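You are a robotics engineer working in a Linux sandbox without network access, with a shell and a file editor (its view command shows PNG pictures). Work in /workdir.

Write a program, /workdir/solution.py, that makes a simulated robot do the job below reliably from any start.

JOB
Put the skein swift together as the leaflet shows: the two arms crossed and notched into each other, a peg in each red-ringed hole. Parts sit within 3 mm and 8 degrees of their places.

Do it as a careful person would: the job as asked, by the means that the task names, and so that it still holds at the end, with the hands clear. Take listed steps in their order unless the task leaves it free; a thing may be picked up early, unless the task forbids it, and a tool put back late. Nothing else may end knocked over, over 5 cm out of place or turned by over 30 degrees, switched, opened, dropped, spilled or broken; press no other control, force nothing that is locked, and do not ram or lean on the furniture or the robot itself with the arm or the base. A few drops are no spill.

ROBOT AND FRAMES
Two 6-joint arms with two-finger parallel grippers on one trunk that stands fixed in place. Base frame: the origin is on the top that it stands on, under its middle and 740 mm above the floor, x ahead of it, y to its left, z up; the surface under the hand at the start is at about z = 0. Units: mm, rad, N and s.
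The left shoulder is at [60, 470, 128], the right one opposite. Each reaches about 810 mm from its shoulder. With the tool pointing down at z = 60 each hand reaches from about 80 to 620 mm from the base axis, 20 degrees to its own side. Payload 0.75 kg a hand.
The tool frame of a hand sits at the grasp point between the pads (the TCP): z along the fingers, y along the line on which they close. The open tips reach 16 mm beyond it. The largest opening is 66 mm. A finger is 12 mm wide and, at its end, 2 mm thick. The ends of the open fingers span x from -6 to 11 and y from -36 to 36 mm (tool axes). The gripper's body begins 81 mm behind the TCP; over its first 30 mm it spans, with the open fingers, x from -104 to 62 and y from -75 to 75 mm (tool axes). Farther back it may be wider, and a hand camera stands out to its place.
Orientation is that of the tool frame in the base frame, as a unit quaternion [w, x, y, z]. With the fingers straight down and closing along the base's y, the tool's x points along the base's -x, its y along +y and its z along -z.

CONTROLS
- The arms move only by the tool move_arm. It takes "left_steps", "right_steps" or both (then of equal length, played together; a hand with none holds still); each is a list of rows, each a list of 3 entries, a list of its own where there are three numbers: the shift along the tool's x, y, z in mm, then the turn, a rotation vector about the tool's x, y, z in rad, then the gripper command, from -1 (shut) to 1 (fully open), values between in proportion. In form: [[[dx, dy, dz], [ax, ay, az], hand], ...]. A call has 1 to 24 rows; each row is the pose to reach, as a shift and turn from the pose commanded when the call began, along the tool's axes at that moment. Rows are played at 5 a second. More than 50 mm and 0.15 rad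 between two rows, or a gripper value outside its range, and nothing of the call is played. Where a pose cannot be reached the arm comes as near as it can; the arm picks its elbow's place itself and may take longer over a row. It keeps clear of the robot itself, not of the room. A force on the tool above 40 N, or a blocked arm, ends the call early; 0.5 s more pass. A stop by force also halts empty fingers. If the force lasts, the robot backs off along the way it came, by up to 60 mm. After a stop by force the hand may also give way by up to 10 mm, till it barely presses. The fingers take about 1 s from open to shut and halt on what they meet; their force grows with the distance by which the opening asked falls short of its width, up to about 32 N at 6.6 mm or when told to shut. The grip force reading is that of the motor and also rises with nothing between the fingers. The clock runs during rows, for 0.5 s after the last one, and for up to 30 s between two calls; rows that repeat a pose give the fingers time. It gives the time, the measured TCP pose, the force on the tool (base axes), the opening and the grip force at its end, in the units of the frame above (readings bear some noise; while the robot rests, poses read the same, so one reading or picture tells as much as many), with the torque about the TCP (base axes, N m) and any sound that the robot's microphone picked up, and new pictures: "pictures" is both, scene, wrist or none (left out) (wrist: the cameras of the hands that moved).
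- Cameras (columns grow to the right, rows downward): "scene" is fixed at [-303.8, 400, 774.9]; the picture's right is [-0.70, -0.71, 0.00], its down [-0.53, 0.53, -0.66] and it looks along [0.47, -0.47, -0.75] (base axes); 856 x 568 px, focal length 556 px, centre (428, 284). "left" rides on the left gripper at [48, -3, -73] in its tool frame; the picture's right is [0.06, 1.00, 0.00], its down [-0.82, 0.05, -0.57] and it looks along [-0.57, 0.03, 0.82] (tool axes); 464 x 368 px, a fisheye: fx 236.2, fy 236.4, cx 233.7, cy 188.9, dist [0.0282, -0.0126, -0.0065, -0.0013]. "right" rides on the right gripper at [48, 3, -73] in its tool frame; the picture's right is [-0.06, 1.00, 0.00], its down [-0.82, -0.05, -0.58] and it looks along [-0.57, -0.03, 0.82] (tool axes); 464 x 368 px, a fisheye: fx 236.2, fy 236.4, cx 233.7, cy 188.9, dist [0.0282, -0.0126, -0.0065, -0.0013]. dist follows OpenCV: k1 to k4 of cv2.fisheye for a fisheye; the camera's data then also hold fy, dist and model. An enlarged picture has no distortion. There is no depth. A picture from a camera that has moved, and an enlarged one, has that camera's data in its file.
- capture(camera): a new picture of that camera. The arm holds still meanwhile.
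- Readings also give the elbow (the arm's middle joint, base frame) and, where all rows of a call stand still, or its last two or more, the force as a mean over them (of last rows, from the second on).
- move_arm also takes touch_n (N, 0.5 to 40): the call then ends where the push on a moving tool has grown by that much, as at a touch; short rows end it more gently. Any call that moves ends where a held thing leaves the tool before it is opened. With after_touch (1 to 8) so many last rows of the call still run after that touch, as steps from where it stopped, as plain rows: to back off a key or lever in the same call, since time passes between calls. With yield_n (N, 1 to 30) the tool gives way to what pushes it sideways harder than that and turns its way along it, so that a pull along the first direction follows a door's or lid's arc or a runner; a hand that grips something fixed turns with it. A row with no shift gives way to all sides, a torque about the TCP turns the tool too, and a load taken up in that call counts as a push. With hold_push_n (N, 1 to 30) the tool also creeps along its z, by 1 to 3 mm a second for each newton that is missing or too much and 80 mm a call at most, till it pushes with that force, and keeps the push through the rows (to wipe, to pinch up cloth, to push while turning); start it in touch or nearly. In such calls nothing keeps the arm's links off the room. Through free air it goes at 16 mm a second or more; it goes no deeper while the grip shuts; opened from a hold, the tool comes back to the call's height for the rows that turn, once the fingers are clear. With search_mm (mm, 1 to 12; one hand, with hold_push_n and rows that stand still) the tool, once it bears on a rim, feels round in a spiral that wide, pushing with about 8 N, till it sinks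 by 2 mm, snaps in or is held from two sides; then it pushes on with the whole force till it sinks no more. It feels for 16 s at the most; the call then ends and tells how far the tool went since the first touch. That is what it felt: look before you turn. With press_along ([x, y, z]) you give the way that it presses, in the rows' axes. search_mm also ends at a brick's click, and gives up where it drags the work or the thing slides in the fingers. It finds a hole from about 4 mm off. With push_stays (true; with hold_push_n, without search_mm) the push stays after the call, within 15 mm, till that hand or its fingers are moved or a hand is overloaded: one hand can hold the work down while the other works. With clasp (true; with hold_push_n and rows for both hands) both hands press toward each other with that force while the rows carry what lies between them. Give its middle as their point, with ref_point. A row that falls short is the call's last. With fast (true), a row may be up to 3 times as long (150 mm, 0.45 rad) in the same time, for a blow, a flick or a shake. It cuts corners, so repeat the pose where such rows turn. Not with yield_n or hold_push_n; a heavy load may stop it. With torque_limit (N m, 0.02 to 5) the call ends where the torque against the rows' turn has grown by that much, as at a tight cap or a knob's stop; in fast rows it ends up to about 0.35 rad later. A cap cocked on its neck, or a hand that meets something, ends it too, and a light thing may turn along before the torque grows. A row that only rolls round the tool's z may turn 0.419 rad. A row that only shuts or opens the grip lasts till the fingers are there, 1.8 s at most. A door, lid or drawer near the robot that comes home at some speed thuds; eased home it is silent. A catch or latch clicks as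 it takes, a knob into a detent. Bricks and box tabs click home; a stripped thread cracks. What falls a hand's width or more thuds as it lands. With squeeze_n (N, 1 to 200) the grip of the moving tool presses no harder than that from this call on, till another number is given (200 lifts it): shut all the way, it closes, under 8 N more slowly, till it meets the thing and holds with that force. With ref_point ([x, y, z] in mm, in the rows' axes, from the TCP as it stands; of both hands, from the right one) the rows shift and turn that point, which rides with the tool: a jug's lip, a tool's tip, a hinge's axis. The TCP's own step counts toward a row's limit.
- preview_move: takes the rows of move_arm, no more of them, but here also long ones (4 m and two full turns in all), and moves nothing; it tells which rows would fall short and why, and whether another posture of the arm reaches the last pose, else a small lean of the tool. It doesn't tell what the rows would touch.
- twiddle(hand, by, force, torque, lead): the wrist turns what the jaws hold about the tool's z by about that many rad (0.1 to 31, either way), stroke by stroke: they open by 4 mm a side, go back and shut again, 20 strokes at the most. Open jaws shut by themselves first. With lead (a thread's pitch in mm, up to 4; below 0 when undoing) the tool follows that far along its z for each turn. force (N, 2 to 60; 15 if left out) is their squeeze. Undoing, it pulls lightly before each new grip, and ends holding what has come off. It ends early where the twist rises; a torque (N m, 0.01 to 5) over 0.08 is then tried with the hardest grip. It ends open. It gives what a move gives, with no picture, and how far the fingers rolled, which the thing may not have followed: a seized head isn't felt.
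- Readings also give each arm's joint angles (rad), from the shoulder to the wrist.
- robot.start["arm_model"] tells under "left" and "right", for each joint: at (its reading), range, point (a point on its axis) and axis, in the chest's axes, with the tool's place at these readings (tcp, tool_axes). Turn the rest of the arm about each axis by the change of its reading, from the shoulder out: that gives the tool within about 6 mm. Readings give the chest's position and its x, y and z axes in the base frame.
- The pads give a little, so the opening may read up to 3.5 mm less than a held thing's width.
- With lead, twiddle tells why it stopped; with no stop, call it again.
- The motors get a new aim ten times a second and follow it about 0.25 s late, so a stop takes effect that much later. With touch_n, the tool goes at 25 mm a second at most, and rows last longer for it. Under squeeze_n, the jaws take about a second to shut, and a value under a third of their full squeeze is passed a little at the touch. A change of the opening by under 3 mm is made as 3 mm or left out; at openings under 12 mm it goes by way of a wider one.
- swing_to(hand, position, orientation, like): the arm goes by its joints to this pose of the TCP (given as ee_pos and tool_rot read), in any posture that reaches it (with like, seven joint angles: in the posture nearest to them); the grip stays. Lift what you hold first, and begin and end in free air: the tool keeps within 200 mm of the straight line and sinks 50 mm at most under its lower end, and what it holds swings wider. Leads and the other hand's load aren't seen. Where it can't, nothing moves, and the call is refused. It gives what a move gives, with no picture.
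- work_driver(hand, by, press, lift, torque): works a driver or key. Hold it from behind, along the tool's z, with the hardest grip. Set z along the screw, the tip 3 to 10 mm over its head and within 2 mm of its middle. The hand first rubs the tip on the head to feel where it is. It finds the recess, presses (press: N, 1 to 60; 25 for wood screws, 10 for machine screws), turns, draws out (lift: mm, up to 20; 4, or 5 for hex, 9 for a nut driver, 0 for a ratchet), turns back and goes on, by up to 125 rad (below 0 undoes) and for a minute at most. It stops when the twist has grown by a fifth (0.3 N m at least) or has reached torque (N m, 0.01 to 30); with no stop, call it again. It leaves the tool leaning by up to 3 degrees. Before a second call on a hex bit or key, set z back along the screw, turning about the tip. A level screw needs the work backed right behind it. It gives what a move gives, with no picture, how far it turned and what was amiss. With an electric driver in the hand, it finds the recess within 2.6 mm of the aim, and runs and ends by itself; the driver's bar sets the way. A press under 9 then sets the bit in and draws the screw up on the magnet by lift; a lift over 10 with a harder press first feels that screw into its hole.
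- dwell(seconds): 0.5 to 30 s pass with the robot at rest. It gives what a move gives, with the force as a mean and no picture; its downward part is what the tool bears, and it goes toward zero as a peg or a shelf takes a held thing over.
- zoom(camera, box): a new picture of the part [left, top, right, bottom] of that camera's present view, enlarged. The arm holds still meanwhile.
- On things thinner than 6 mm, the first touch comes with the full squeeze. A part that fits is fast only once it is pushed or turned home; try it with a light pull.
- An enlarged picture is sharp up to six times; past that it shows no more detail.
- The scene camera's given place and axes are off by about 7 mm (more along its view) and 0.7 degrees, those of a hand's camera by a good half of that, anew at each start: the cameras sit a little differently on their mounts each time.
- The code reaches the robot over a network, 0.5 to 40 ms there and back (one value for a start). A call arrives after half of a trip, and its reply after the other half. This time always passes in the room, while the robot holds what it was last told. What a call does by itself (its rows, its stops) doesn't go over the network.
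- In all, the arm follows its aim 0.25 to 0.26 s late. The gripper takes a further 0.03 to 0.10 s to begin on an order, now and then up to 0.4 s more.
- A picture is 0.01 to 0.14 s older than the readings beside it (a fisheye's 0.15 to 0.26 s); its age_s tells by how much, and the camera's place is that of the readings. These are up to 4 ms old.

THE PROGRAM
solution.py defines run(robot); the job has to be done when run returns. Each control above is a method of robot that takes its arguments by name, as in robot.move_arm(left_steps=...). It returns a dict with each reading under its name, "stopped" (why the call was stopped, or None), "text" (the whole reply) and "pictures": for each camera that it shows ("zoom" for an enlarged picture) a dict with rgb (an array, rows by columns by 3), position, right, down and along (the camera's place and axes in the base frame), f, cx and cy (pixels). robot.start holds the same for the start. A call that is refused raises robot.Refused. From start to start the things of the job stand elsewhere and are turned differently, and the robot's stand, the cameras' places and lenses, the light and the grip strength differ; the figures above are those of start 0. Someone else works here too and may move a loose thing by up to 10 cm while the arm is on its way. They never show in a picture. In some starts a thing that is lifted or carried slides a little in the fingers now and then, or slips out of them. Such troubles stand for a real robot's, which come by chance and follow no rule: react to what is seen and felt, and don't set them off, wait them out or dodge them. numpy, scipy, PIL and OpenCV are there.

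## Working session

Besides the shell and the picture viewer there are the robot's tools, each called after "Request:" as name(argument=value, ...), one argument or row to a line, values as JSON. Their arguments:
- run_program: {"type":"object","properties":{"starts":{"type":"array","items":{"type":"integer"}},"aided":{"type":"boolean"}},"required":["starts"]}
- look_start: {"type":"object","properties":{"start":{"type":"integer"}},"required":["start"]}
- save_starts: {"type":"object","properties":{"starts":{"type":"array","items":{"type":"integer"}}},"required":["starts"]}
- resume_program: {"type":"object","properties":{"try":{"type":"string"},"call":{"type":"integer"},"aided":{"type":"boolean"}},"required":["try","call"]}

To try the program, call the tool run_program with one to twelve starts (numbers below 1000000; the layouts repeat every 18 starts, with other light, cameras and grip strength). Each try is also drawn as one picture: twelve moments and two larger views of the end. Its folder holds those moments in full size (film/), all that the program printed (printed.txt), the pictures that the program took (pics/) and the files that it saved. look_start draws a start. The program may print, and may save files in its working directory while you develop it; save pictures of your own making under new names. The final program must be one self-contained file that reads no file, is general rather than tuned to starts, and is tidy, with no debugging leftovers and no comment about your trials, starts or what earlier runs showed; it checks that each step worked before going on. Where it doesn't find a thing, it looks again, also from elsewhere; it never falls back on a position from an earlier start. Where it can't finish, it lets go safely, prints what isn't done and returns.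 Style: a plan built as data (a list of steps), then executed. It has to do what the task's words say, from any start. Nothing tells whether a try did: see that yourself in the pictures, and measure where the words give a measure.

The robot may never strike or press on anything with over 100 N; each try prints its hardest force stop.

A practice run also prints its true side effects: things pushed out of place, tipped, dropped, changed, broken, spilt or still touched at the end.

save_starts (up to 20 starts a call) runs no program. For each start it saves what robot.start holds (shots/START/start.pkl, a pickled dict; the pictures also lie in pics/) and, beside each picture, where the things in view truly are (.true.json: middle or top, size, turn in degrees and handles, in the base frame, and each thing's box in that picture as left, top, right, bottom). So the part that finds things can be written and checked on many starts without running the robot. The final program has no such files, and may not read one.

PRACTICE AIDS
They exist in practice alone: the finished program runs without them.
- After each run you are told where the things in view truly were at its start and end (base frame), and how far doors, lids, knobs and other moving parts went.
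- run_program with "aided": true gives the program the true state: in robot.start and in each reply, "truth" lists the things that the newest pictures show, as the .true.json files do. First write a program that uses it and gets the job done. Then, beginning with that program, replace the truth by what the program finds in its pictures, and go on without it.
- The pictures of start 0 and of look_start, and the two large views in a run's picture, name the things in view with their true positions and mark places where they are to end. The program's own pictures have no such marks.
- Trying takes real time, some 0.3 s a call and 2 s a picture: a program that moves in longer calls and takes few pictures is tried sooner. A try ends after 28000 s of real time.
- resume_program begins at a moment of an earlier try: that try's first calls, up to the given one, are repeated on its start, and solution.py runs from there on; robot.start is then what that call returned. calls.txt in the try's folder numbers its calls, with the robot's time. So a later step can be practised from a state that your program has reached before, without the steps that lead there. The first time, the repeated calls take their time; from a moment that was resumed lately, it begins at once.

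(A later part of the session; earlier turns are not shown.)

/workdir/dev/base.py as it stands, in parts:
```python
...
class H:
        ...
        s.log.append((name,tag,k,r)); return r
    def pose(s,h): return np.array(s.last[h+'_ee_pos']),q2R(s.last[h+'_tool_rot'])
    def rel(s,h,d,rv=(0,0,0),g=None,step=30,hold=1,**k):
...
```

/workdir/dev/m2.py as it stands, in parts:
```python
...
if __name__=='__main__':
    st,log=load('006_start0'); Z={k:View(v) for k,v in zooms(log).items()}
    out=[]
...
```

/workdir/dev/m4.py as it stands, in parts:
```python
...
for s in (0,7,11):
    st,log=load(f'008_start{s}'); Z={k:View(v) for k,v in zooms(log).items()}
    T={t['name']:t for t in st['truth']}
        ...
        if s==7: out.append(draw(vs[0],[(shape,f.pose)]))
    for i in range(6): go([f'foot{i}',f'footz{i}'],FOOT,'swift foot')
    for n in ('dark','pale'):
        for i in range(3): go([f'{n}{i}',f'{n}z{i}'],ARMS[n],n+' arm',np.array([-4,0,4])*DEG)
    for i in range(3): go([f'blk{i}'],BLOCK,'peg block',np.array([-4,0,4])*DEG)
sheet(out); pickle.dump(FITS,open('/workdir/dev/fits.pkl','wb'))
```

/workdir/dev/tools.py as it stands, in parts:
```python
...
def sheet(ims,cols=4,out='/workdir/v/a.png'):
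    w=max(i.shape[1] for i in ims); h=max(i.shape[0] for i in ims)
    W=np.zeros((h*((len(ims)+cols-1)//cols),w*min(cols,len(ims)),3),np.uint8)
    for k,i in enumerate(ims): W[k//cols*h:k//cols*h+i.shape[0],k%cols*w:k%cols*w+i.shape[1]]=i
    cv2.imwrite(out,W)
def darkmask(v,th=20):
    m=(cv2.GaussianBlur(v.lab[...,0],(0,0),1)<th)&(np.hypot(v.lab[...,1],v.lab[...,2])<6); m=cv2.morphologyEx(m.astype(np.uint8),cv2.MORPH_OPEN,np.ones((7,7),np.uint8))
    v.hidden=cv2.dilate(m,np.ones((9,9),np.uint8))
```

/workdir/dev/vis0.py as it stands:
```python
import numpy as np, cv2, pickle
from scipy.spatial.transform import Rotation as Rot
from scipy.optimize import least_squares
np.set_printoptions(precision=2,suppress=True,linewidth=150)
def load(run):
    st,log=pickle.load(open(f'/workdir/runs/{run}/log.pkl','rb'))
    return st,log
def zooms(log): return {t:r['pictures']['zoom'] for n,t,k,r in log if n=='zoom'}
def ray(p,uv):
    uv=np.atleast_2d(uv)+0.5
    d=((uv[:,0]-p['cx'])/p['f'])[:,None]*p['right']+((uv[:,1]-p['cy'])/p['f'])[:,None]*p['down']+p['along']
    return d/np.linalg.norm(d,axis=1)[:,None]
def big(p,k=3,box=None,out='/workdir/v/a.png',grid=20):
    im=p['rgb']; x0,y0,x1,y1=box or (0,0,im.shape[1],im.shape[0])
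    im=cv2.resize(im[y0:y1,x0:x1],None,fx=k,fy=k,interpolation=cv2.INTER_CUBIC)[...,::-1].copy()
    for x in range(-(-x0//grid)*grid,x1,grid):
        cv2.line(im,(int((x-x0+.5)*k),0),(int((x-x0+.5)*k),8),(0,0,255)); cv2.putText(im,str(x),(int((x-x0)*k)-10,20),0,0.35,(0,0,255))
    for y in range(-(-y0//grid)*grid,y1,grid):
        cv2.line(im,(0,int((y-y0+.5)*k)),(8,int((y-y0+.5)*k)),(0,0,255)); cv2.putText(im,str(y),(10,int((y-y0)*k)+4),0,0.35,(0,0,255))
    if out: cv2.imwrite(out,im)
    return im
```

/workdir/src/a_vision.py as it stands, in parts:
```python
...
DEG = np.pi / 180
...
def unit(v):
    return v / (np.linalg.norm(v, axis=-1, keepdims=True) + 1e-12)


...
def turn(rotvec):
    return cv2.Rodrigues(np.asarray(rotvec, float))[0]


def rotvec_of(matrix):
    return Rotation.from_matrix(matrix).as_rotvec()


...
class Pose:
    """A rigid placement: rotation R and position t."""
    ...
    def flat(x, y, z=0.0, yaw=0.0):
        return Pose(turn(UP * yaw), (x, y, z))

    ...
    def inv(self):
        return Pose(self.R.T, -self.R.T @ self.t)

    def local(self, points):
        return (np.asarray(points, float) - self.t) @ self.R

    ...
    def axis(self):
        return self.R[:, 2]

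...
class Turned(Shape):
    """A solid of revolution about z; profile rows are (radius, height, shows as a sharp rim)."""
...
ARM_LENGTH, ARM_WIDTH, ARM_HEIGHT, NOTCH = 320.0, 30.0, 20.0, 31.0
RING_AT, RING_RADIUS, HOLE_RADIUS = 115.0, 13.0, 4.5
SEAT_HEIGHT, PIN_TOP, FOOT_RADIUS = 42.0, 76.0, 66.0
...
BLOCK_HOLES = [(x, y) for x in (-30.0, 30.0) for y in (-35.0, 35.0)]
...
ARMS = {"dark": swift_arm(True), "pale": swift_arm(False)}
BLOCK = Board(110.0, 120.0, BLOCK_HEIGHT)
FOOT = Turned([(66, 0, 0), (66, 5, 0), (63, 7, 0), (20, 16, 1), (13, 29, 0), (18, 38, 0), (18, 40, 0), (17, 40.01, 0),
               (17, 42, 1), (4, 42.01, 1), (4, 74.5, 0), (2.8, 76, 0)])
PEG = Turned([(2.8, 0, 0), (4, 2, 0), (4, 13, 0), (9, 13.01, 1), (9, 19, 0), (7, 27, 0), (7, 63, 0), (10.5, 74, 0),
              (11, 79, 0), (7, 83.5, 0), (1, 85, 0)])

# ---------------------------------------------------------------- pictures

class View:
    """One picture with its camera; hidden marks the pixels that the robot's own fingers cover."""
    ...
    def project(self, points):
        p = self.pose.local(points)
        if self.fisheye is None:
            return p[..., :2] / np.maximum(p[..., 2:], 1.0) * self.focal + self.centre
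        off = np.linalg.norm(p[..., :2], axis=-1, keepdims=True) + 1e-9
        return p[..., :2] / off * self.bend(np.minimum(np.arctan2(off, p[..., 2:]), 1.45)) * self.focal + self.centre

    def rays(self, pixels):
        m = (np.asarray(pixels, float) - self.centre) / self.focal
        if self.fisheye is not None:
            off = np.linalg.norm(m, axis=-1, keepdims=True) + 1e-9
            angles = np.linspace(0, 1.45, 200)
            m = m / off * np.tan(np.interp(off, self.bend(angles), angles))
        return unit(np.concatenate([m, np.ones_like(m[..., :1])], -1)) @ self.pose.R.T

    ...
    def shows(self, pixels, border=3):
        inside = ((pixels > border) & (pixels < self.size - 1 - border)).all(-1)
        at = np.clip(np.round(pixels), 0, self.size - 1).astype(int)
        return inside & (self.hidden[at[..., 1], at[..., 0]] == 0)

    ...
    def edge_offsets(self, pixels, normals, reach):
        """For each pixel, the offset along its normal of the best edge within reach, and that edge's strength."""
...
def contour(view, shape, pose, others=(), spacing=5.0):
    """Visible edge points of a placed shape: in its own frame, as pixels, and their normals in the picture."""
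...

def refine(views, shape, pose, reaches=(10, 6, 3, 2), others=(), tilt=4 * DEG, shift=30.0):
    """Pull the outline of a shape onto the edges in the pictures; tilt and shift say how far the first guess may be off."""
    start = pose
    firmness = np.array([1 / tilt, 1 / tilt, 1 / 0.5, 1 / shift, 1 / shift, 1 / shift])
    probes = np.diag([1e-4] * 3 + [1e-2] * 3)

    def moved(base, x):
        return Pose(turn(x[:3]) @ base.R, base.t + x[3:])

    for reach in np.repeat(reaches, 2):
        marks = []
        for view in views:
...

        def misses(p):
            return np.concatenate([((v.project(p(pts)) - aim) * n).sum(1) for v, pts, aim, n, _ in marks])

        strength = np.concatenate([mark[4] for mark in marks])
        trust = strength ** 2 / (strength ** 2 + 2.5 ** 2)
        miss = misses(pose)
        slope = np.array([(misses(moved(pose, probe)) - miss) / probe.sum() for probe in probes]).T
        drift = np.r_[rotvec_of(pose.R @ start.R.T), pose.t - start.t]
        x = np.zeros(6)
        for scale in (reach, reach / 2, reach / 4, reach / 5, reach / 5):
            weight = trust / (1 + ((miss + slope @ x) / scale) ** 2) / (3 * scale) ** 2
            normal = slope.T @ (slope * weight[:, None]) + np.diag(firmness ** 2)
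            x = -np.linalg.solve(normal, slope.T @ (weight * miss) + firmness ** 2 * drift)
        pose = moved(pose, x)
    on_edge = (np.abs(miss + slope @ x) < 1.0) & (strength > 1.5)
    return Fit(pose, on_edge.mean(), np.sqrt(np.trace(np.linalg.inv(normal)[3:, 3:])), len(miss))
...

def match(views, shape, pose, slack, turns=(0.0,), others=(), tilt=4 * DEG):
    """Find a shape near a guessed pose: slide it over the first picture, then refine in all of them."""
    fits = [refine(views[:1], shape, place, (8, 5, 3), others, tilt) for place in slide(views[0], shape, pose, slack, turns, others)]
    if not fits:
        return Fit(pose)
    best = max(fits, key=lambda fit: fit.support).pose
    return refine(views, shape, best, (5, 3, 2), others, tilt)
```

View /workdir/v/a.png

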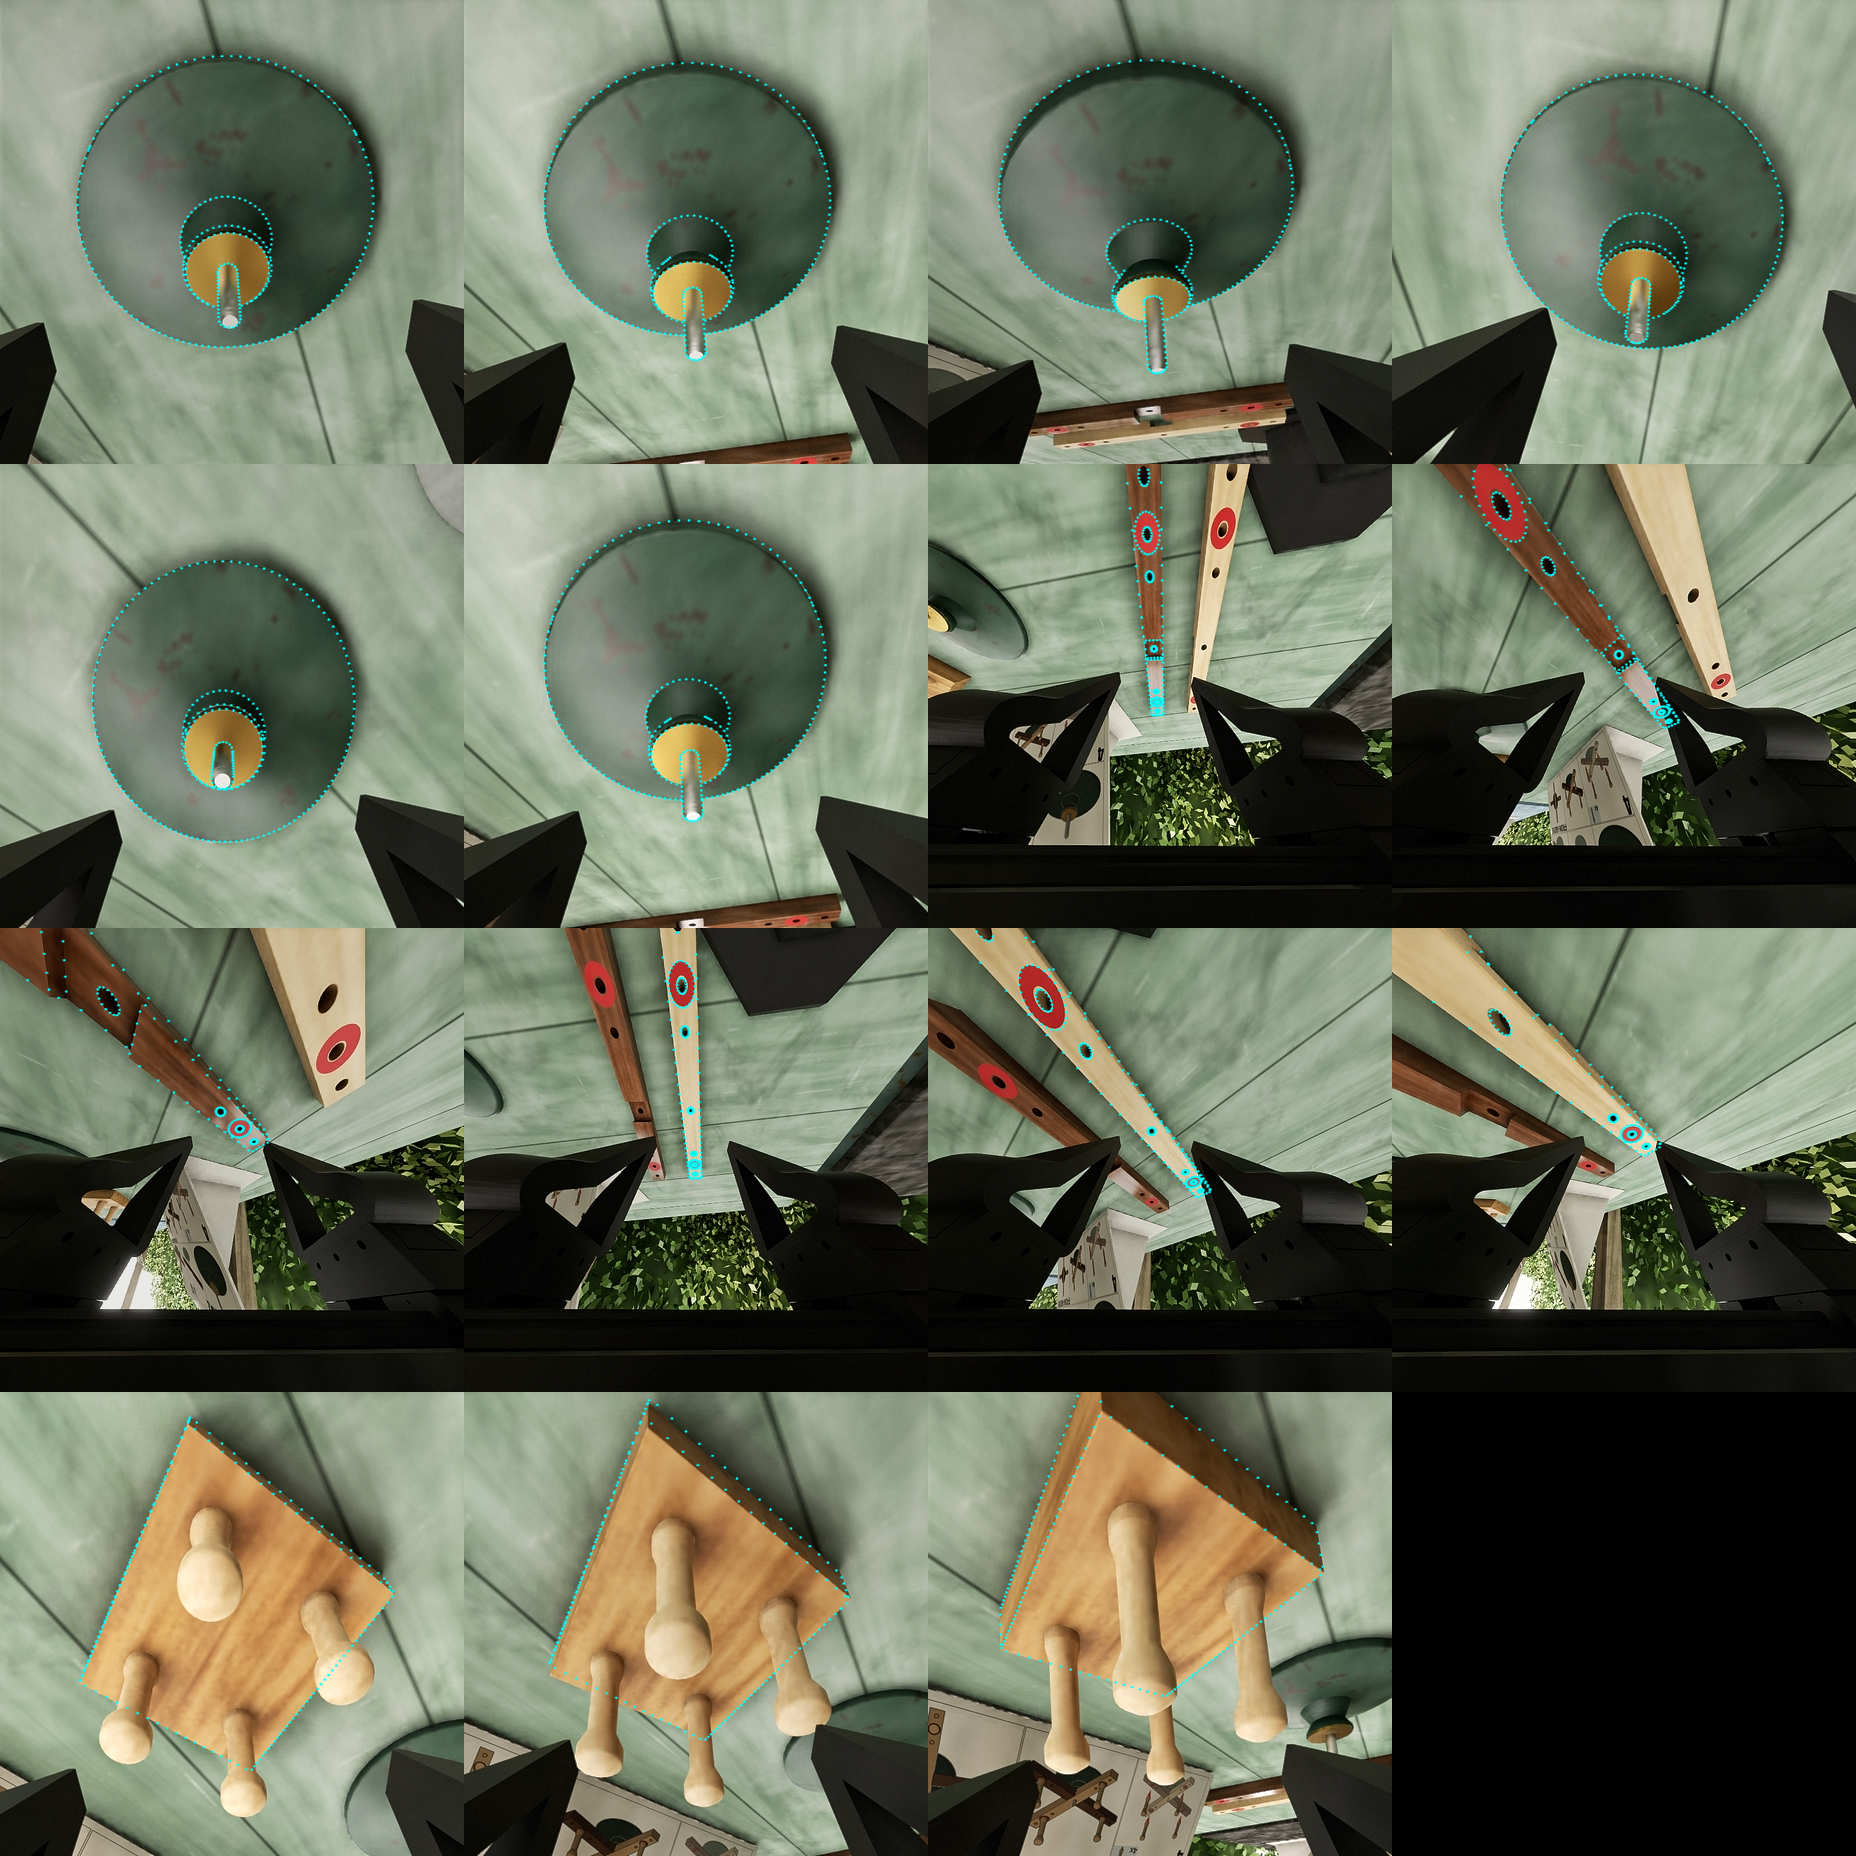

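```bash
cd /workdir/dev; cat > m5.py <<'E'
from tools import *
import a_vision as A
from scipy.sparse import lil_matrix
FITS=pickle.load(open('fits.pkl','rb'))
ZZ={s:{k:v for k,v in zooms(load(f'008_start{s}')[1]).items()} for s in (0,7,11)}
def prof_param(shape,P):
    rz=np.c_[np.hypot(P[:,0],P[:,1]),P[:,2]]; V=np.c_[shape.r,shape.z]; d=np.diff(V,axis=0)
    t=np.clip(((rz[:,None]-V[:-1])*d).sum(2)/(d*d).sum(1),0,1); e=np.linalg.norm(V[:-1]+t[...,None]*d-rz[:,None],axis=2); i=e.argmin(1)
    return i,t[np.arange(len(P)),i],P[:,:2]/rz[:,:1]
def calib(shape,items,make,x0,sig,its=3):
    # items: [views, pose, others]
    x=np.array(x0,float)
    for it in range(its):
        sh=make(x); obs=[]
        for k,(vs,pose,oth) in enumerate(items):
            for v in vs:
                P,px,n=contour(v,sh,pose,oth,3.0); o,s=v.edge_offsets(px,n,4 if it==0 else 2.5); g=s>2.0
                obs.append((k,v,prof_param(sh,P[g]),px[g]+n[g]*o[g,None],n[g]))
        def res(y):
            s2=make(y[:len(x)]); out=[]
            for k,v,(i,t,rad),tg,n in obs:
                d=y[len(x)+6*k:len(x)+6*k+6]; p=items[k][1]; q=Pose(turn(d[:3])@p.R,p.t+d[3:])
                P=np.c_[rad*(s2.r[i]*(1-t)+s2.r[i+1]*t)[:,None],s2.z[i]*(1-t)+s2.z[i+1]*t]
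                out.append(((v.project(q(P))-tg)*n).sum(1))
            return np.concatenate(out+[(y[:len(x)]-x0)/sig,y[len(x):]*0.05])
        r=least_squares(res,np.r_[x,np.zeros(6*len(items))],loss='cauchy',f_scale=0.4,max_nfev=12,x_scale='jac')
        x=r.x[:len(x)]
        for k in range(len(items)):
            d=r.x[len(x)+6*k:len(x)+6*k+6]; p=items[k][1]; items[k][1]=Pose(turn(d[:3])@p.R,p.t+d[3:])
        print(it,np.median(np.abs(r.fun)),x)
    return x
if sys.argv[1]=='foot':
    items=[]
    for (s,tags),(n,p) in FITS.items():
        if n=='swift foot' and tags[0][-1] in '0124':
            vs=[View(ZZ[s][t]) for t in tags]; items.append([vs,p,()])
    Z=zooms(load('006_start0')[1]); vs=[View(Z['foot']),View(Z['foot2'])]; items.append([vs,match(vs,FOOT,Pose.flat(212,-74,0),10).pose,()])
    def make(x): return Turned([(x[0],0,0),(x[0],x[1],0),(x[2],x[3],0),(x[4],x[5],1),(x[6],x[7],0),(x[8],x[9],0),(x[8],x[10],0),(x[11],x[10]+.01,0),(x[11],x[12],1),(x[13],x[12]+.01,1),(x[13],x[14],0),(x[15],x[16],0)])
    x0=np.array([65.9,5,63,7,20,16,13,29,18,38,40,17,42,4,74.5,2.8,76]); sig=np.ones(17); sig[0]=.001
    calib(FOOT,items,make,x0,sig,4)
else:
    items=[]
    for (s,tags),(n,p) in FITS.items():
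        if n=='peg block' and tags[0][-1] in '12':
            v=View(ZZ[s][tags[0]]); darkmask(v); pegs=[p@Pose.flat(x,y,11) for x,y in BLOCK_HOLES]
            for q in pegs:
                oth=[(BLOCK,p)]+[(PEG,o) for o in pegs if o is not q]
                f=refine([v],PEG,q,(14,10,6,3,2),oth); print(s,tags,p.local(f.pose.t),f.support)
                if f.support>.6: items.append([[v],f.pose,oth])
    items=items[::2]
    Z={k:View(v) for k,v in zooms(load('006_start0')[1]).items()}
    for tags,t in ((['held_l','held_l2'],[273,-34,110]),(['held'],[192.5,-227,131])):
        vs=[Z[k] for k in tags]
        if len(tags)==1: darkmask(vs[0])
        items.append([vs,refine(vs,PEG,Pose(turn([0.01,0.03,0]),t),(10,6,3,2)).pose,()])
    def make(x): return Turned([(x[0],0,0),(x[1],x[2],0),(x[1],x[3],0),(x[4],x[3]+.01,1),(x[4],x[5],0),(x[6],x[7],0),(x[8],x[9],0),(x[10],x[11],0),(x[12],x[13],0),(x[14],x[15],0),(x[16],85,0)])
    x0=np.array([2.8,4,2,13,9,19,7,27,7,63,10.5,74,11,79,7,83.5,1]); sig=np.ones(17)
    calib(PEG,items,make,x0,sig,4)
E
python3 m5.py foot & python3 m5.py peg > peg.txt; wait; cat peg.txt
```

```text
0 0.3012208410148167 [65.9   5.55 63.15  7.29 20.02 17.38 12.43 28.71 17.98 37.89 39.71 16.97 41.9   3.99 74.29  3.01 76.03]
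1 0.23329588269189447 [65.9   6.38 63.11  7.59 20.   17.69 12.3  28.71 18.01 37.86 39.65 17.01 41.85  4.   74.14  2.89 76.02]
2 0.20552200477514304 [65.9   7.29 63.06  8.87 20.02 18.01 12.37 29.04 18.06 38.08 39.77 17.08 42.07  4.01 74.29  2.78 76.27]
3 0.2033543793271184 [65.9   7.14 64.11  8.3  20.01 17.91 12.38 28.97 18.07 38.01 39.49 17.07 41.96  4.   74.16  2.78 76.15]
0 ('blk1',) [-28.33 -35.48  13.81] 0.8548387096774194
0 ('blk1',) [-28.54  33.9   13.31] 0.9130434782608695
0 ('blk1',) [ 30.7  -35.35  13.47] 0.7721518987341772
0 ('blk1',) [31.26 33.56 13.15] 0.8405797101449275
0 ('blk2',) [-27.81 -35.83  13.23] 0.8382352941176471
0 ('blk2',) [-27.78  33.43  13.07] 0.8955223880597015
0 ('blk2',) [ 31.09 -35.69  13.37] 0.8372093023255814
0 ('blk2',) [31.59 33.53 12.86] 0.8493150684931506
7 ('blk1',) [-33.47 -33.93  15.21] 0.8285714285714286
7 ('blk1',) [-29.6   32.9   13.91] 0.9047619047619048
7 ('blk1',) [ 29.13 -36.41  20.41] 0.7466666666666667
7 ('blk1',) [29.36 33.09 19.28] 0.9032258064516129
7 ('blk2',) [-29.04 -36.02  12.93] 0.8378378378378378
7 ('blk2',) [-26.32  30.    13.9 ] 0.8837209302325582
7 ('blk2',) [ 30.67 -36.15  13.17] 0.7926829268292683
7 ('blk2',) [31.04 32.98 13.13] 0.8823529411764706
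11 ('blk1',) [-28.23 -36.18  14.29] 0.859375
11 ('blk1',) [-28.89  33.38  12.91] 0.9
11 ('blk1',) [ 30.87 -36.21  15.4 ] 0.7948717948717948
11 ('blk1',) [30.96 32.41 14.53] 0.7794117647058824
11 ('blk2',) [-27.9  -36.59  13.46] 0.8636363636363636
11 ('blk2',) [-28.77  33.63  12.93] 0.8857142857142857
11 ('blk2',) [ 30.76 -35.92  12.99] 0.8354430379746836
11 ('blk2',) [31.39 32.44 13.61] 0.8428571428571429
0 0.19411639358995414 [ 2.81  3.98  1.95 13.08  8.91 19.02  6.98 27.05  6.92 62.67 10.69 72.61 10.79 80.01  7.49 83.62  1.  ]
1 0.1853259045491724 [ 2.77  3.97  1.85 13.03  8.91 18.93  6.99 26.86  6.91 62.71 10.82 73.03 10.72 80.36  7.22 83.69  1.  ]
2 0.17625740885633384 [ 2.78  3.96  1.84 13.01  8.91 18.92  6.98 26.85  6.92 62.64 10.84 73.1  10.68 80.49  6.65 83.97  1.  ]
3 0.17170740587004105 [ 2.78  3.98  1.83 13.04  8.93 18.96  6.99 26.96  6.92 62.81 10.86 73.35 10.68 80.78  6.07 84.49  1.  ]
```

```bash
cd /workdir/dev; python3 - <<'E'
import re
p='/workdir/src/a_vision.py'; s=open(p).read()
i=s.index('FOOT = Turned'); j=s.index('# ---------------------------------------------------------------- pictures')
s=s[:i]+'''FOOT = Turned([(65.9, 0, 0), (65.9, 7.2, 0), (64, 8.4, 0), (20, 18, 1), (12.4, 29, 0), (18, 38, 0), (18, 39.7, 0),
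               (17, 39.71, 0), (17, 42, 1), (4, 42.01, 1), (4, 74.1, 0), (2.8, 76, 0)])
PEG = Turned([(2.8, 0, 0), (4, 1.8, 0), (4, 13, 0), (8.95, 13.01, 1), (8.95, 19, 0), (7, 27, 0), (6.95, 63, 0),
              (10.9, 73.4, 0), (10.8, 80.8, 0), (6, 84.6, 0), (1, 85, 0)])


'''+s[j:]
open(p,'w').write(s)
E
sed -i 's/x0=np.array(\[2.8,4,2,13,9,19,7,27,7,63,10.5,74,11,79,7,83.5,1\])/x0=np.array([2.8,4,1.8,13,8.95,19,7,27,6.95,63,10.9,73.4,10.8,80.8,6,84.6,1])/; s/; print(s,tags,p.local(f.pose.t),f.support)//' m5.py; python3 m5.py peg > peg.txt &
cat > m6.py <<'E'
from tools import *
FITS=pickle.load(open('fits.pkl','rb'))
ZZ={s:{k:v for k,v in zooms(load(f'008_start{s}')[1]).items()} for s in (0,7,11)}
R={}
for (s,tags),(n,p) in FITS.items():
    if 'arm' not in n: continue
    vs=[View(ZZ[s][t]) for t in tags]; sh=ARMS[n[:4]]
    v=vs[1]; P,px,nn=contour(v,sh,p,spacing=2); o,st=v.edge_offsets(px,nn,3)
    Q=px+nn*o[:,None]; r=v.rays(Q)@p.R; e=p.local(v.eye); X=e+r*((P[:,2]-e[2])/r[:,2])[:,None]
    for name,cx,rad in [('c',0,4.5)]+[(f'h{x}',k*x,4.5) for x in (85,115,145) for k in (1,-1)]+[('ring',115,13),('ring',-115,13)]:
        g=(abs(np.hypot(P[:,0]-cx,P[:,1])-rad)<.01)&(st>2)
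        if g.sum()>25:
            f=least_squares(lambda c:np.hypot(X[g,0]-c[0],X[g,1]-c[1])-c[2],[cx,0,rad],loss='cauchy',f_scale=.1).x
            R.setdefault((n[:4],name),[]).append([abs(f[0]) if cx else f[0],f[1],f[2]])
    g=(abs(abs(P[:,1])-15)<.01)&(P[:,2]==20)&(st>2); R.setdefault((n[:4],'side'),[]).append([np.median(X[g&(P[:,1]>0),1]),np.median(X[g&(P[:,1]<0),1])])
    g=(abs(abs(P[:,0])-15.5)<.01)&(P[:,2]==20)&(st>2)&(abs(P[:,1])<14)
    if g.sum()>10: R.setdefault((n[:4],'notch'),[]).append([np.median(X[g&(P[:,0]>0),0]),np.median(X[g&(P[:,0]<0),0])])
for k,v in sorted(R.items()): print(k,len(v),np.nanmedian(v,axis=0),np.nanstd(v,axis=0))
# walk: consistency of readings
for s in (0,7,11):
    p=FITS[s,('foot5','footz5')][1]; print(s)
    for i in range(14):
        v=View(ZZ[s][f'walk{i}']); f=match([v],FOOT,p,6); p=f.pose
        print('  eye',v.eye,'pin top',p([0,0,76]),np.degrees(p.axis[:2]),'%.2f'%f.support)
E
python3 m6.py 2>/dev/null; wait; cat peg.txt
```

```text
('dark', 'c') 6 [-0.02  0.01  4.47] [0.01 0.06 0.01]
('dark', 'h115') 3 [114.87  -0.05   4.26] [0.02 0.01 0.01]
('dark', 'h145') 3 [145.03  -0.05   4.24] [0.01 0.02 0.01]
('dark', 'h85') 5 [84.76 -0.03  4.29] [0.04 0.02 0.06]
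('dark', 'notch') 6 [ 15.46 -15.45] [0.01 0.02]
('dark', 'ring') 3 [114.97  -0.1   12.62] [0.01 0.01 0.01]
('dark', 'side') 9 [ 15.02 -15.04] [0.01 0.04]
('pale', 'c') 6 [ 0.04 -0.02  4.59] [0.01 0.04 0.01]
('pale', 'h115') 3 [115.12  -0.03   4.45] [0.03 0.02 0.02]
('pale', 'h145') 3 [145.16  -0.04   4.45] [0.01 0.01 0.01]
('pale', 'h85') 5 [84.93 -0.03  4.46] [0.08 0.03 0.03]
('pale', 'ring') 3 [115.32  -0.22  12.61] [0.06 0.03 0.01]
('pale', 'side') 9 [ 14.98 -14.96] [0.03 0.04]
0
  eye [ 159.9 -182.6  170.3] pin top [200.28 -85.32  77.84] [2.06 0.08] 0.82
  eye [ 155.9 -178.2  173.8] pin top [199.59 -85.42  77.4 ] [2.07 0.13] 0.81
  eye [ 152.8 -176.4  175.6] pin top [199.33 -85.74  77.3 ] [2.1  0.15] 0.80
  eye [ 153.2 -175.7  177.7] pin top [199.31 -85.68  77.22] [2.12 0.15] 0.81
  eye [ 152.2 -175.2  177.7] pin top [199.34 -85.82  77.18] [2.1 0.2] 0.80
  eye [ 153.  -174.8  177.8] pin top [199.41 -85.93  77.22] [2.16 0.19] 0.79
  eye [ 151.9 -174.7  177.6] pin top [199.34 -86.03  77.3 ] [2.13 0.19] 0.79
  eye [ 149.  -172.7  181. ] pin top [198.97 -86.24  77.51] [2.17 0.28] 0.80
  eye [ 138.9 -176.   178.6] pin top [199.45 -86.78  76.71] [2.1  0.26] 0.85
  eye [ 137.7 -175.8  179.2] pin top [199.23 -86.7   76.75] [2.12 0.26] 0.83
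  eye [ 161.1 -189.4  173.4] pin top [200.13 -85.12  77.72] [2.11 0.08] 0.81
  eye [ 183.8 -184.7  184.8] pin top [199.25 -83.35  78.93] [ 2.11 -0.03] 0.82
  eye [ 178.9 -199.8  185.5] pin top [200.02 -83.94  78.48] [2.12 0.  ] 0.84
  eye [ 181.2 -216.3  175.9] pin top [201.62 -83.45  78.64] [ 2.08 -0.15] 0.84
7
  eye [ 138.3 -108.1  165. ] pin top [167.4   -1.76  71.29] [-0.8   1.21] 0.89
  eye [ 134.6 -104.6  169.5] pin top [167.57  -1.72  71.49] [-0.84  1.27] 0.85
  eye [ 133.  -102.1  173.1] pin top [168.    -1.75  71.43] [-0.85  1.29] 0.82
  eye [ 132.9 -102.2  175. ] pin top [167.64  -1.86  71.35] [-0.81  1.28] 0.85
  eye [ 132.3 -101.8  174.9] pin top [167.83  -1.65  71.32] [-0.84  1.26] 0.86
  eye [ 132.8 -101.4  175. ] pin top [168.15  -1.74  71.42] [-0.83  1.26] 0.87
  eye [ 131.4 -101.   174.9] pin top [167.82  -1.67  71.29] [-0.83  1.31] 0.84
  eye [129.1 -98.  179.5] pin top [167.7   -1.33  71.67] [-0.84  1.29] 0.86
  eye [ 119.6 -102.5  173.7] pin top [167.75  -1.31  71.4 ] [-0.87  1.29] 0.86
  eye [ 117.8 -102.3  174.3] pin top [167.98  -1.2   71.73] [-0.88  1.28] 0.88
  eye [ 141.7 -117.1  170.5] pin top [166.99  -1.82  70.93] [-0.74  1.19] 0.90
  eye [ 165.9 -112.2  186.6] pin top [166.94  -2.51  70.95] [-0.72  1.23] 0.90
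  eye [ 161.  -127.5  186.1] pin top [166.27  -2.85  70.05] [-0.72  1.24] 0.90
  eye [ 160.7 -142.3  174. ] pin top [165.82  -2.67  70.05] [-0.73  1.09] 0.89
11
  eye [ 149.7 -168.1  169.7] pin top [191.64 -60.52  75.38] [-0.43 -0.79] 0.85
  eye [ 145.9 -165.6  172.6] pin top [191.64 -60.56  75.45] [-0.46 -0.77] 0.86
  eye [ 144.2 -163.7  174.5] pin top [191.86 -60.5   75.17] [-0.43 -0.78] 0.84
  eye [ 144.5 -162.9  176.9] pin top [191.9  -60.42  75.33] [-0.42 -0.81] 0.83
  eye [ 143.3 -162.5  177. ] pin top [191.94 -60.51  75.1 ] [-0.42 -0.77] 0.81
  eye [ 143.6 -161.6  177.1] pin top [191.73 -60.31  75.26] [-0.42 -0.78] 0.82
  eye [ 142.6 -161.4  176.7] pin top [191.96 -60.44  75.09] [-0.41 -0.76] 0.85
  eye [ 141.4 -160.1  180.1] pin top [191.98 -60.32  75.44] [-0.39 -0.79] 0.82
  eye [ 131.6 -163.   178.6] pin top [191.77 -60.42  75.21] [-0.39 -0.82] 0.83
  eye [ 130.3 -162.9  178.9] pin top [191.5  -60.14  75.42] [-0.38 -0.86] 0.81
  eye [ 153.1 -176.   172.9] pin top [191.46 -60.65  75.12] [-0.36 -0.84] 0.84
  eye [ 175.4 -171.6  184.5] pin top [192.   -59.93  75.33] [-0.45 -0.72] 0.86
  eye [ 171.4 -186.7  186.8] pin top [192.47 -61.04  74.58] [-0.49 -0.65] 0.87
  eye [ 173.1 -202.9  176.4] pin top [192.18 -60.82  74.54] [-0.57 -0.73] 0.90
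0 0.17629278396315895 [ 2.76  3.98  1.82 13.02  8.93 18.97  6.99 27.04  6.92 62.9  10.85 73.42 10.65 80.85  5.67 84.73  1.  ]
1 0.16769366051245416 [ 2.77  3.97  1.82 13.01  8.93 18.96  6.99 27.01  6.91 62.81 10.86 73.41 10.65 80.84  5.54 84.74  1.  ]
2 0.1640763365795075 [ 2.77  3.97  1.82 13.02  8.93 18.95  6.99 27.    6.92 62.8  10.86 73.41 10.64 80.85  5.53 84.73  1.  ]
3 0.16463564724046945 [ 2.77  3.97  1.82 13.02  8.93 18.95  6.99 26.99  6.92 62.8  10.87 73.41 10.65 80.85  5.51 84.75  1.  ]
```

```bash
cd /workdir/dev; python3 - <<'E'
p='/workdir/src/a_vision.py'; s=open(p).read()
s=s.replace("(10.9, 73.4, 0), (10.8, 80.8, 0), (6, 84.6, 0), (1, 85, 0)])","(10.9, 73.4, 0), (10.7, 80.9, 0), (5.5, 84.8, 0), (1, 85, 0)])").replace("115.0, 13.0, 4.5","115.0, 12.6, 4.4")
open(p,'w').write(s)
E
cat > m7.py <<'E'
from tools import *
Z=zooms(load('008_start0')[1]); Z7=zooms(load('008_start7')[1])
ims=[]
for p in (Z['grip0.3'],Z['grip-1'],Z7['dark0']):
    q=dict(p); q['rgb']=(255*(p['rgb']/255.)**0.55).astype(np.uint8); ims.append(big(q,2,(0,120,464,464),None)); print(p['f'],p['cx'],p['cy'])
q=dict(Z['open_right']); q['rgb']=(255*(q['rgb']/255.)**0.55).astype(np.uint8); ims.append(big(q,2,(0,120,464,464),None))
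sheet(ims,2)
E
python3 m7.py
```

```text
380.8 233.3 218.9
380.8 233.3 218.9
108.2 231.8 231.8
```

View /workdir/v/a.png

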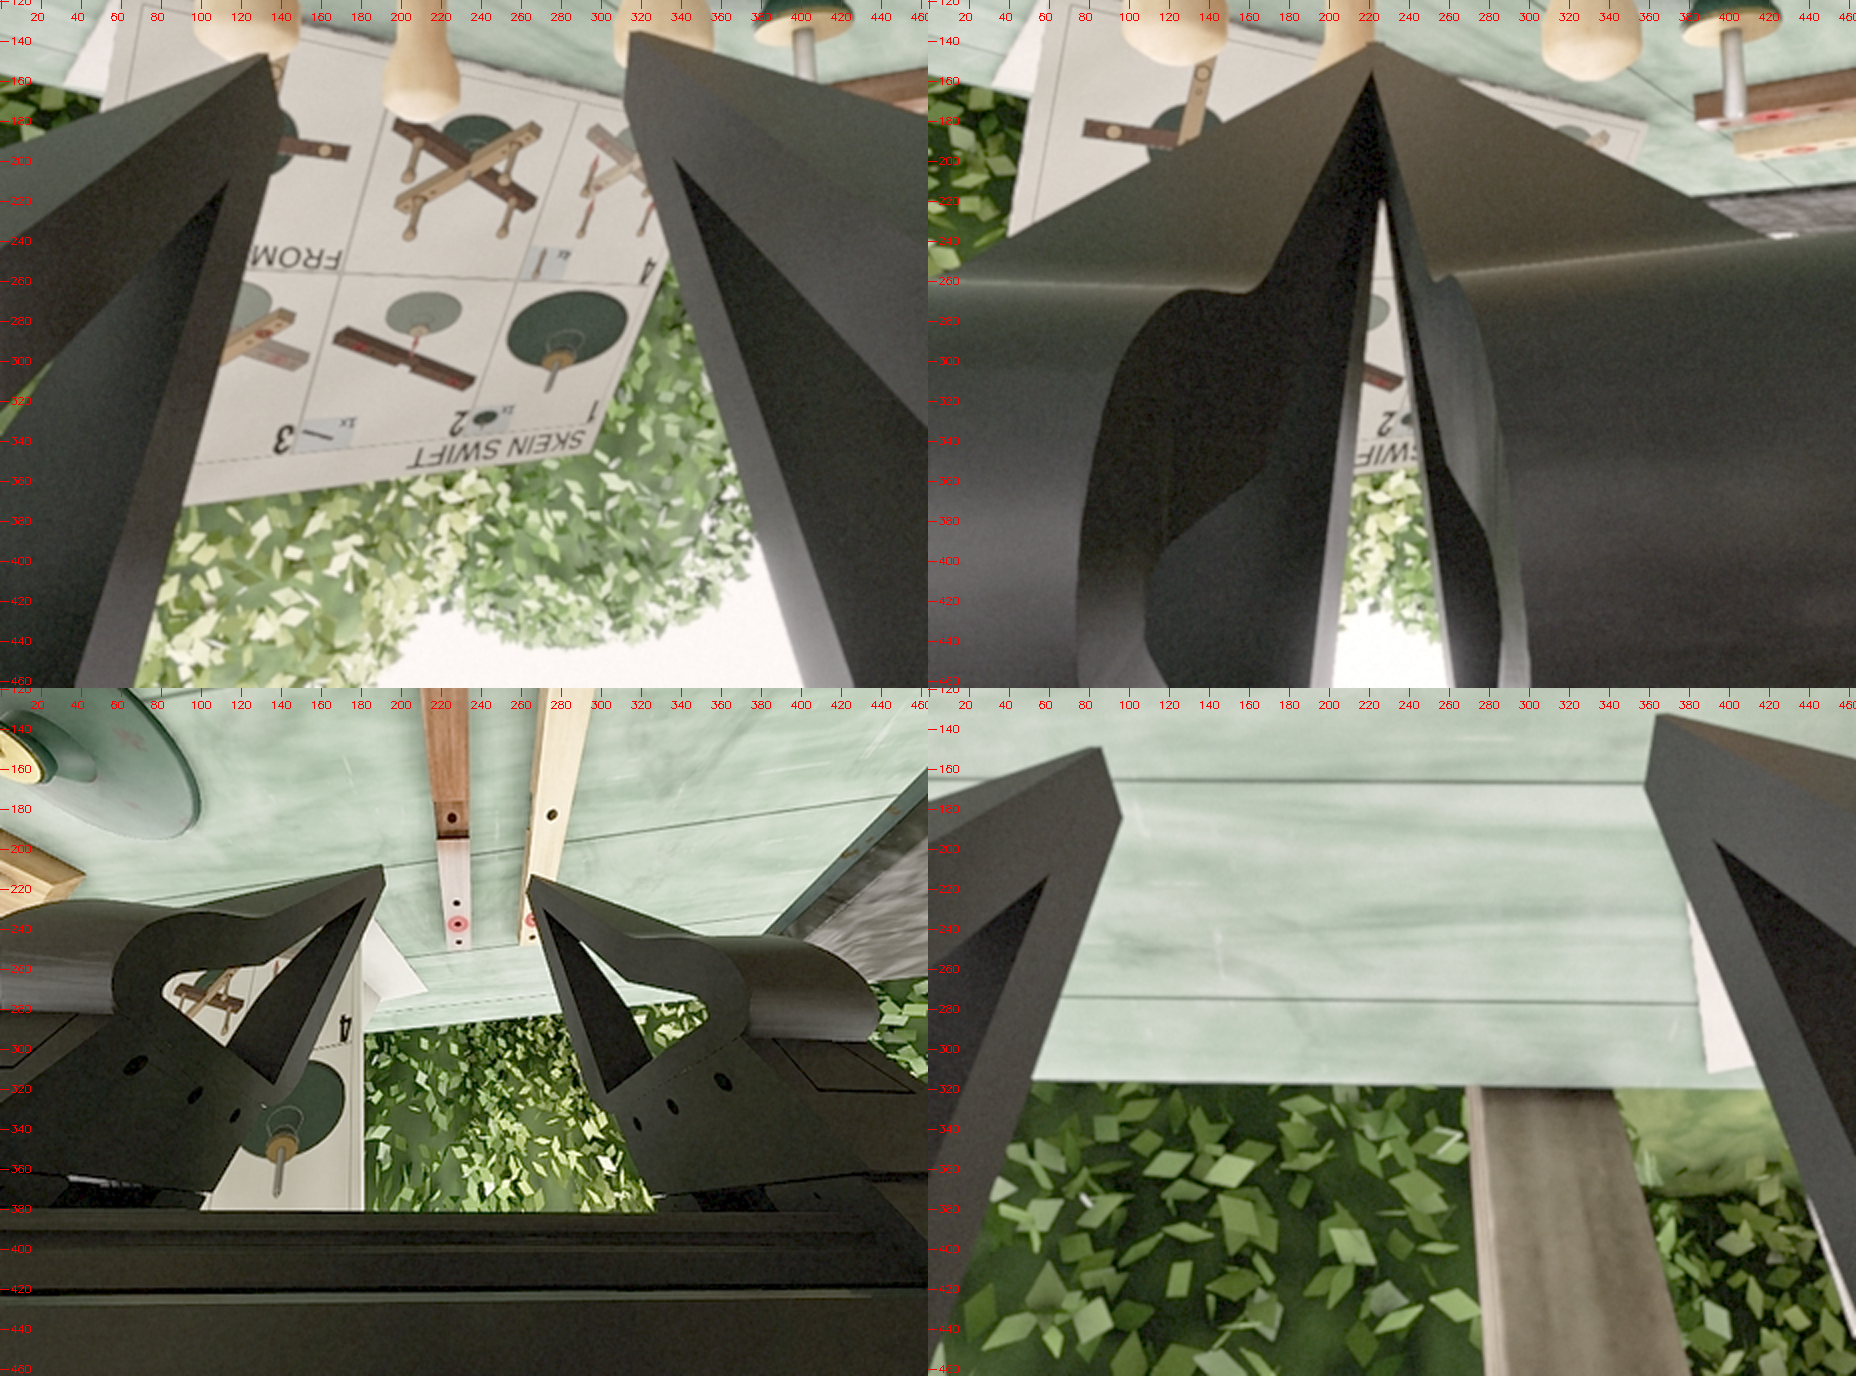

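```bash
cd /workdir/dev; python3 - <<'E'
p='/workdir/src/a_vision.py'; s=open(p).read()
s=s.replace('''others=(), tilt=4 * DEG, shift=30.0):
    """Pull the outline of a shape onto the edges in the pictures; tilt and shift say how far the first guess may be off."""
    start = pose
    firmness = np.array([1 / tilt, 1 / tilt, 1 / 0.5, 1 / shift, 1 / shift, 1 / shift])''','''others=(), give=(4, 4, 30), shift=30.0):
    """Pull the outline of a shape onto the edges in the pictures.

    give (degrees about the shape's own axes) and shift (mm) say how far the first guess may be off.
    """
    start = pose
    firmness = 1 / np.r_[np.multiply(give, DEG), shift, shift, shift]''')
s=s.replace("return Pose(turn(x[:3]) @ base.R, base.t + x[3:])","return Pose(base.R @ turn(x[:3]), base.t + x[3:])").replace("rotvec_of(pose.R @ start.R.T), pose.t","rotvec_of(start.R.T @ pose.R), pose.t")
s=s.replace("others=(), tilt=4 * DEG):","others=(), give=(4, 4, 30)):").replace("others, tilt)","others, give)")
open(p,'w').write(s)
E
cat > m8.py <<'E'
from tools import *
def toolpose(r,h):
    q=r[h+'_tool_rot']; return Pose(Rotation.from_quat([q[1],q[2],q[3],q[0]]).as_matrix(),r[h+'_ee_pos'])
sets=[]
for s in range(18):
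    st=pickle.load(open(f'/workdir/shots/{s}/start.pkl','rb'))
    for h in ('left','right'):
        v=View(st['pictures'][h]); v.pose=toolpose(st,h).inv()@v.pose; sets.append([(v,66.)])
        if s in (0,7,11) and h=='right':
            for t,p in zooms(load(f'008_start{s}')[1]).items():
                if t.startswith('grip') or t=='open_right':
                    z=View(p); z.pose=v.pose; sets[-1].append((z,66. if t[0]=='o' else 33*(float(t[4:])+1)))
print(sets[0][0][0].pose.t,sets[1][0][0].pose.t)
def poly(x): return np.array([[x[0],x[1],-28],[11,x[2],x[3]],[11,x[4],x[3]],[x[5],x[6],x[7]],[x[8],x[9],-45]])
def pts(x,w):
    V=poly(x); out=[];T=[]
    for side in (1,-1):
        for i,n in ((0,25),(2,8),(3,25)):
            a,b=[(V[k]+[0,w/2,0])*[1,side,1] for k in (i,i+1)]; t=np.linspace(.08,.92,n)[:,None]; out.append(a+t*(b-a)); T.append(np.tile(unit(b-a),(n,1)))
    return np.vstack(out),np.vstack(T)
x=np.array([22,22,2,16,0,-6,0,16,-20,5.]); x0=x.copy(); D=np.zeros((len(sets),6))
for reach in (14,10,7,5,3,2,2):
    obs=[]
    for k,S in enumerate(sets):
        q=Pose(turn(D[k,:3]),D[k,3:])
        for v,w in S:
            P,T=pts(x,w); px=v.project(q(P)); n=unit(v.project(q(P+.2*T))-px)[:,::-1]*[1,-1]
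            o,s=v.edge_offsets(px,n,reach*v.focal[0]/236); g=(s>3)&v.shows(px); obs.append((k,v,w,g,px+n*o[:,None],n))
    def res(y):
        out=[]; cache={}
        for k,v,w,g,tg,n in obs:
            if w not in cache: cache[w]=pts(y[:10],w)[0]
            d=y[10+6*k:16+6*k]; out.append((((v.project(Pose(turn(d[:3]),d[3:])(cache[w]))-tg)*n).sum(1))[g])
        d=y[10:].reshape(-1,6)
        return np.concatenate(out+[(y[:10]-x0)*.05,(d/([.007]*3+[4]*3)).ravel()*.5])
    r=least_squares(res,np.r_[x,D.ravel()],loss='soft_l1',f_scale=max(.4,reach/5),max_nfev=5,x_scale='jac'); x=r.x[:10]; D=r.x[10:].reshape(-1,6)
    print(reach,np.median(abs(r.fun)),x)
print(poly(x)); print(D[:,3:].mean(0),D[:,3:].std(0),np.degrees(D[:,:3]).mean(0),np.degrees(D[:,:3]).std(0)); print(abs(D[:,3:]).max(0))
E
time python3 m8.py
```

```text
[ 47.58  -1.95 -73.87] [ 48.38   1.9  -73.64]
14 2.2453244679038926 [ 21.74  22.17  -1.96  14.35  -1.12  -2.94   0.22  15.34 -20.21   4.66]
10 1.1400129893627677 [ 21.15  20.94  -2.16  14.98  -1.16  -0.58   0.19  16.52 -19.73   4.58]
7 0.612714570215405 [ 20.8   20.02  -1.52  15.36  -0.76  -0.46   0.15  17.83 -19.24   4.77]
5 0.3288465056997373 [ 20.53  19.69  -0.98  15.65  -0.59  -0.44   0.11  17.91 -19.     4.94]
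3 0.21101178824831393 [ 20.24  19.76  -0.48  16.24  -0.35  -0.1    0.12  17.71 -19.45   5.18]
2 0.1994501387246685 [ 20.24  19.76  -0.48  16.24  -0.35  -0.1    0.12  17.71 -19.45   5.18]
2 0.1994501387246685 [ 20.24  19.76  -0.48  16.24  -0.35  -0.1    0.12  17.71 -19.45   5.18]
[[ 20.24  19.76 -28.  ]
 [ 11.    -0.48  16.24]
 [ 11.    -0.35  16.24]
 [ -0.1    0.12  17.71]
 [-19.45   5.18 -45.  ]]
[-1.31  0.14 -0.38] [2.56 2.43 5.71] [0.33 0.38 0.19] [0.84 1.82 1.29]
[ 6.59  7.35 19.39]
real	0m21.617s
user	0m23.892s
sys	0m0.837s
```

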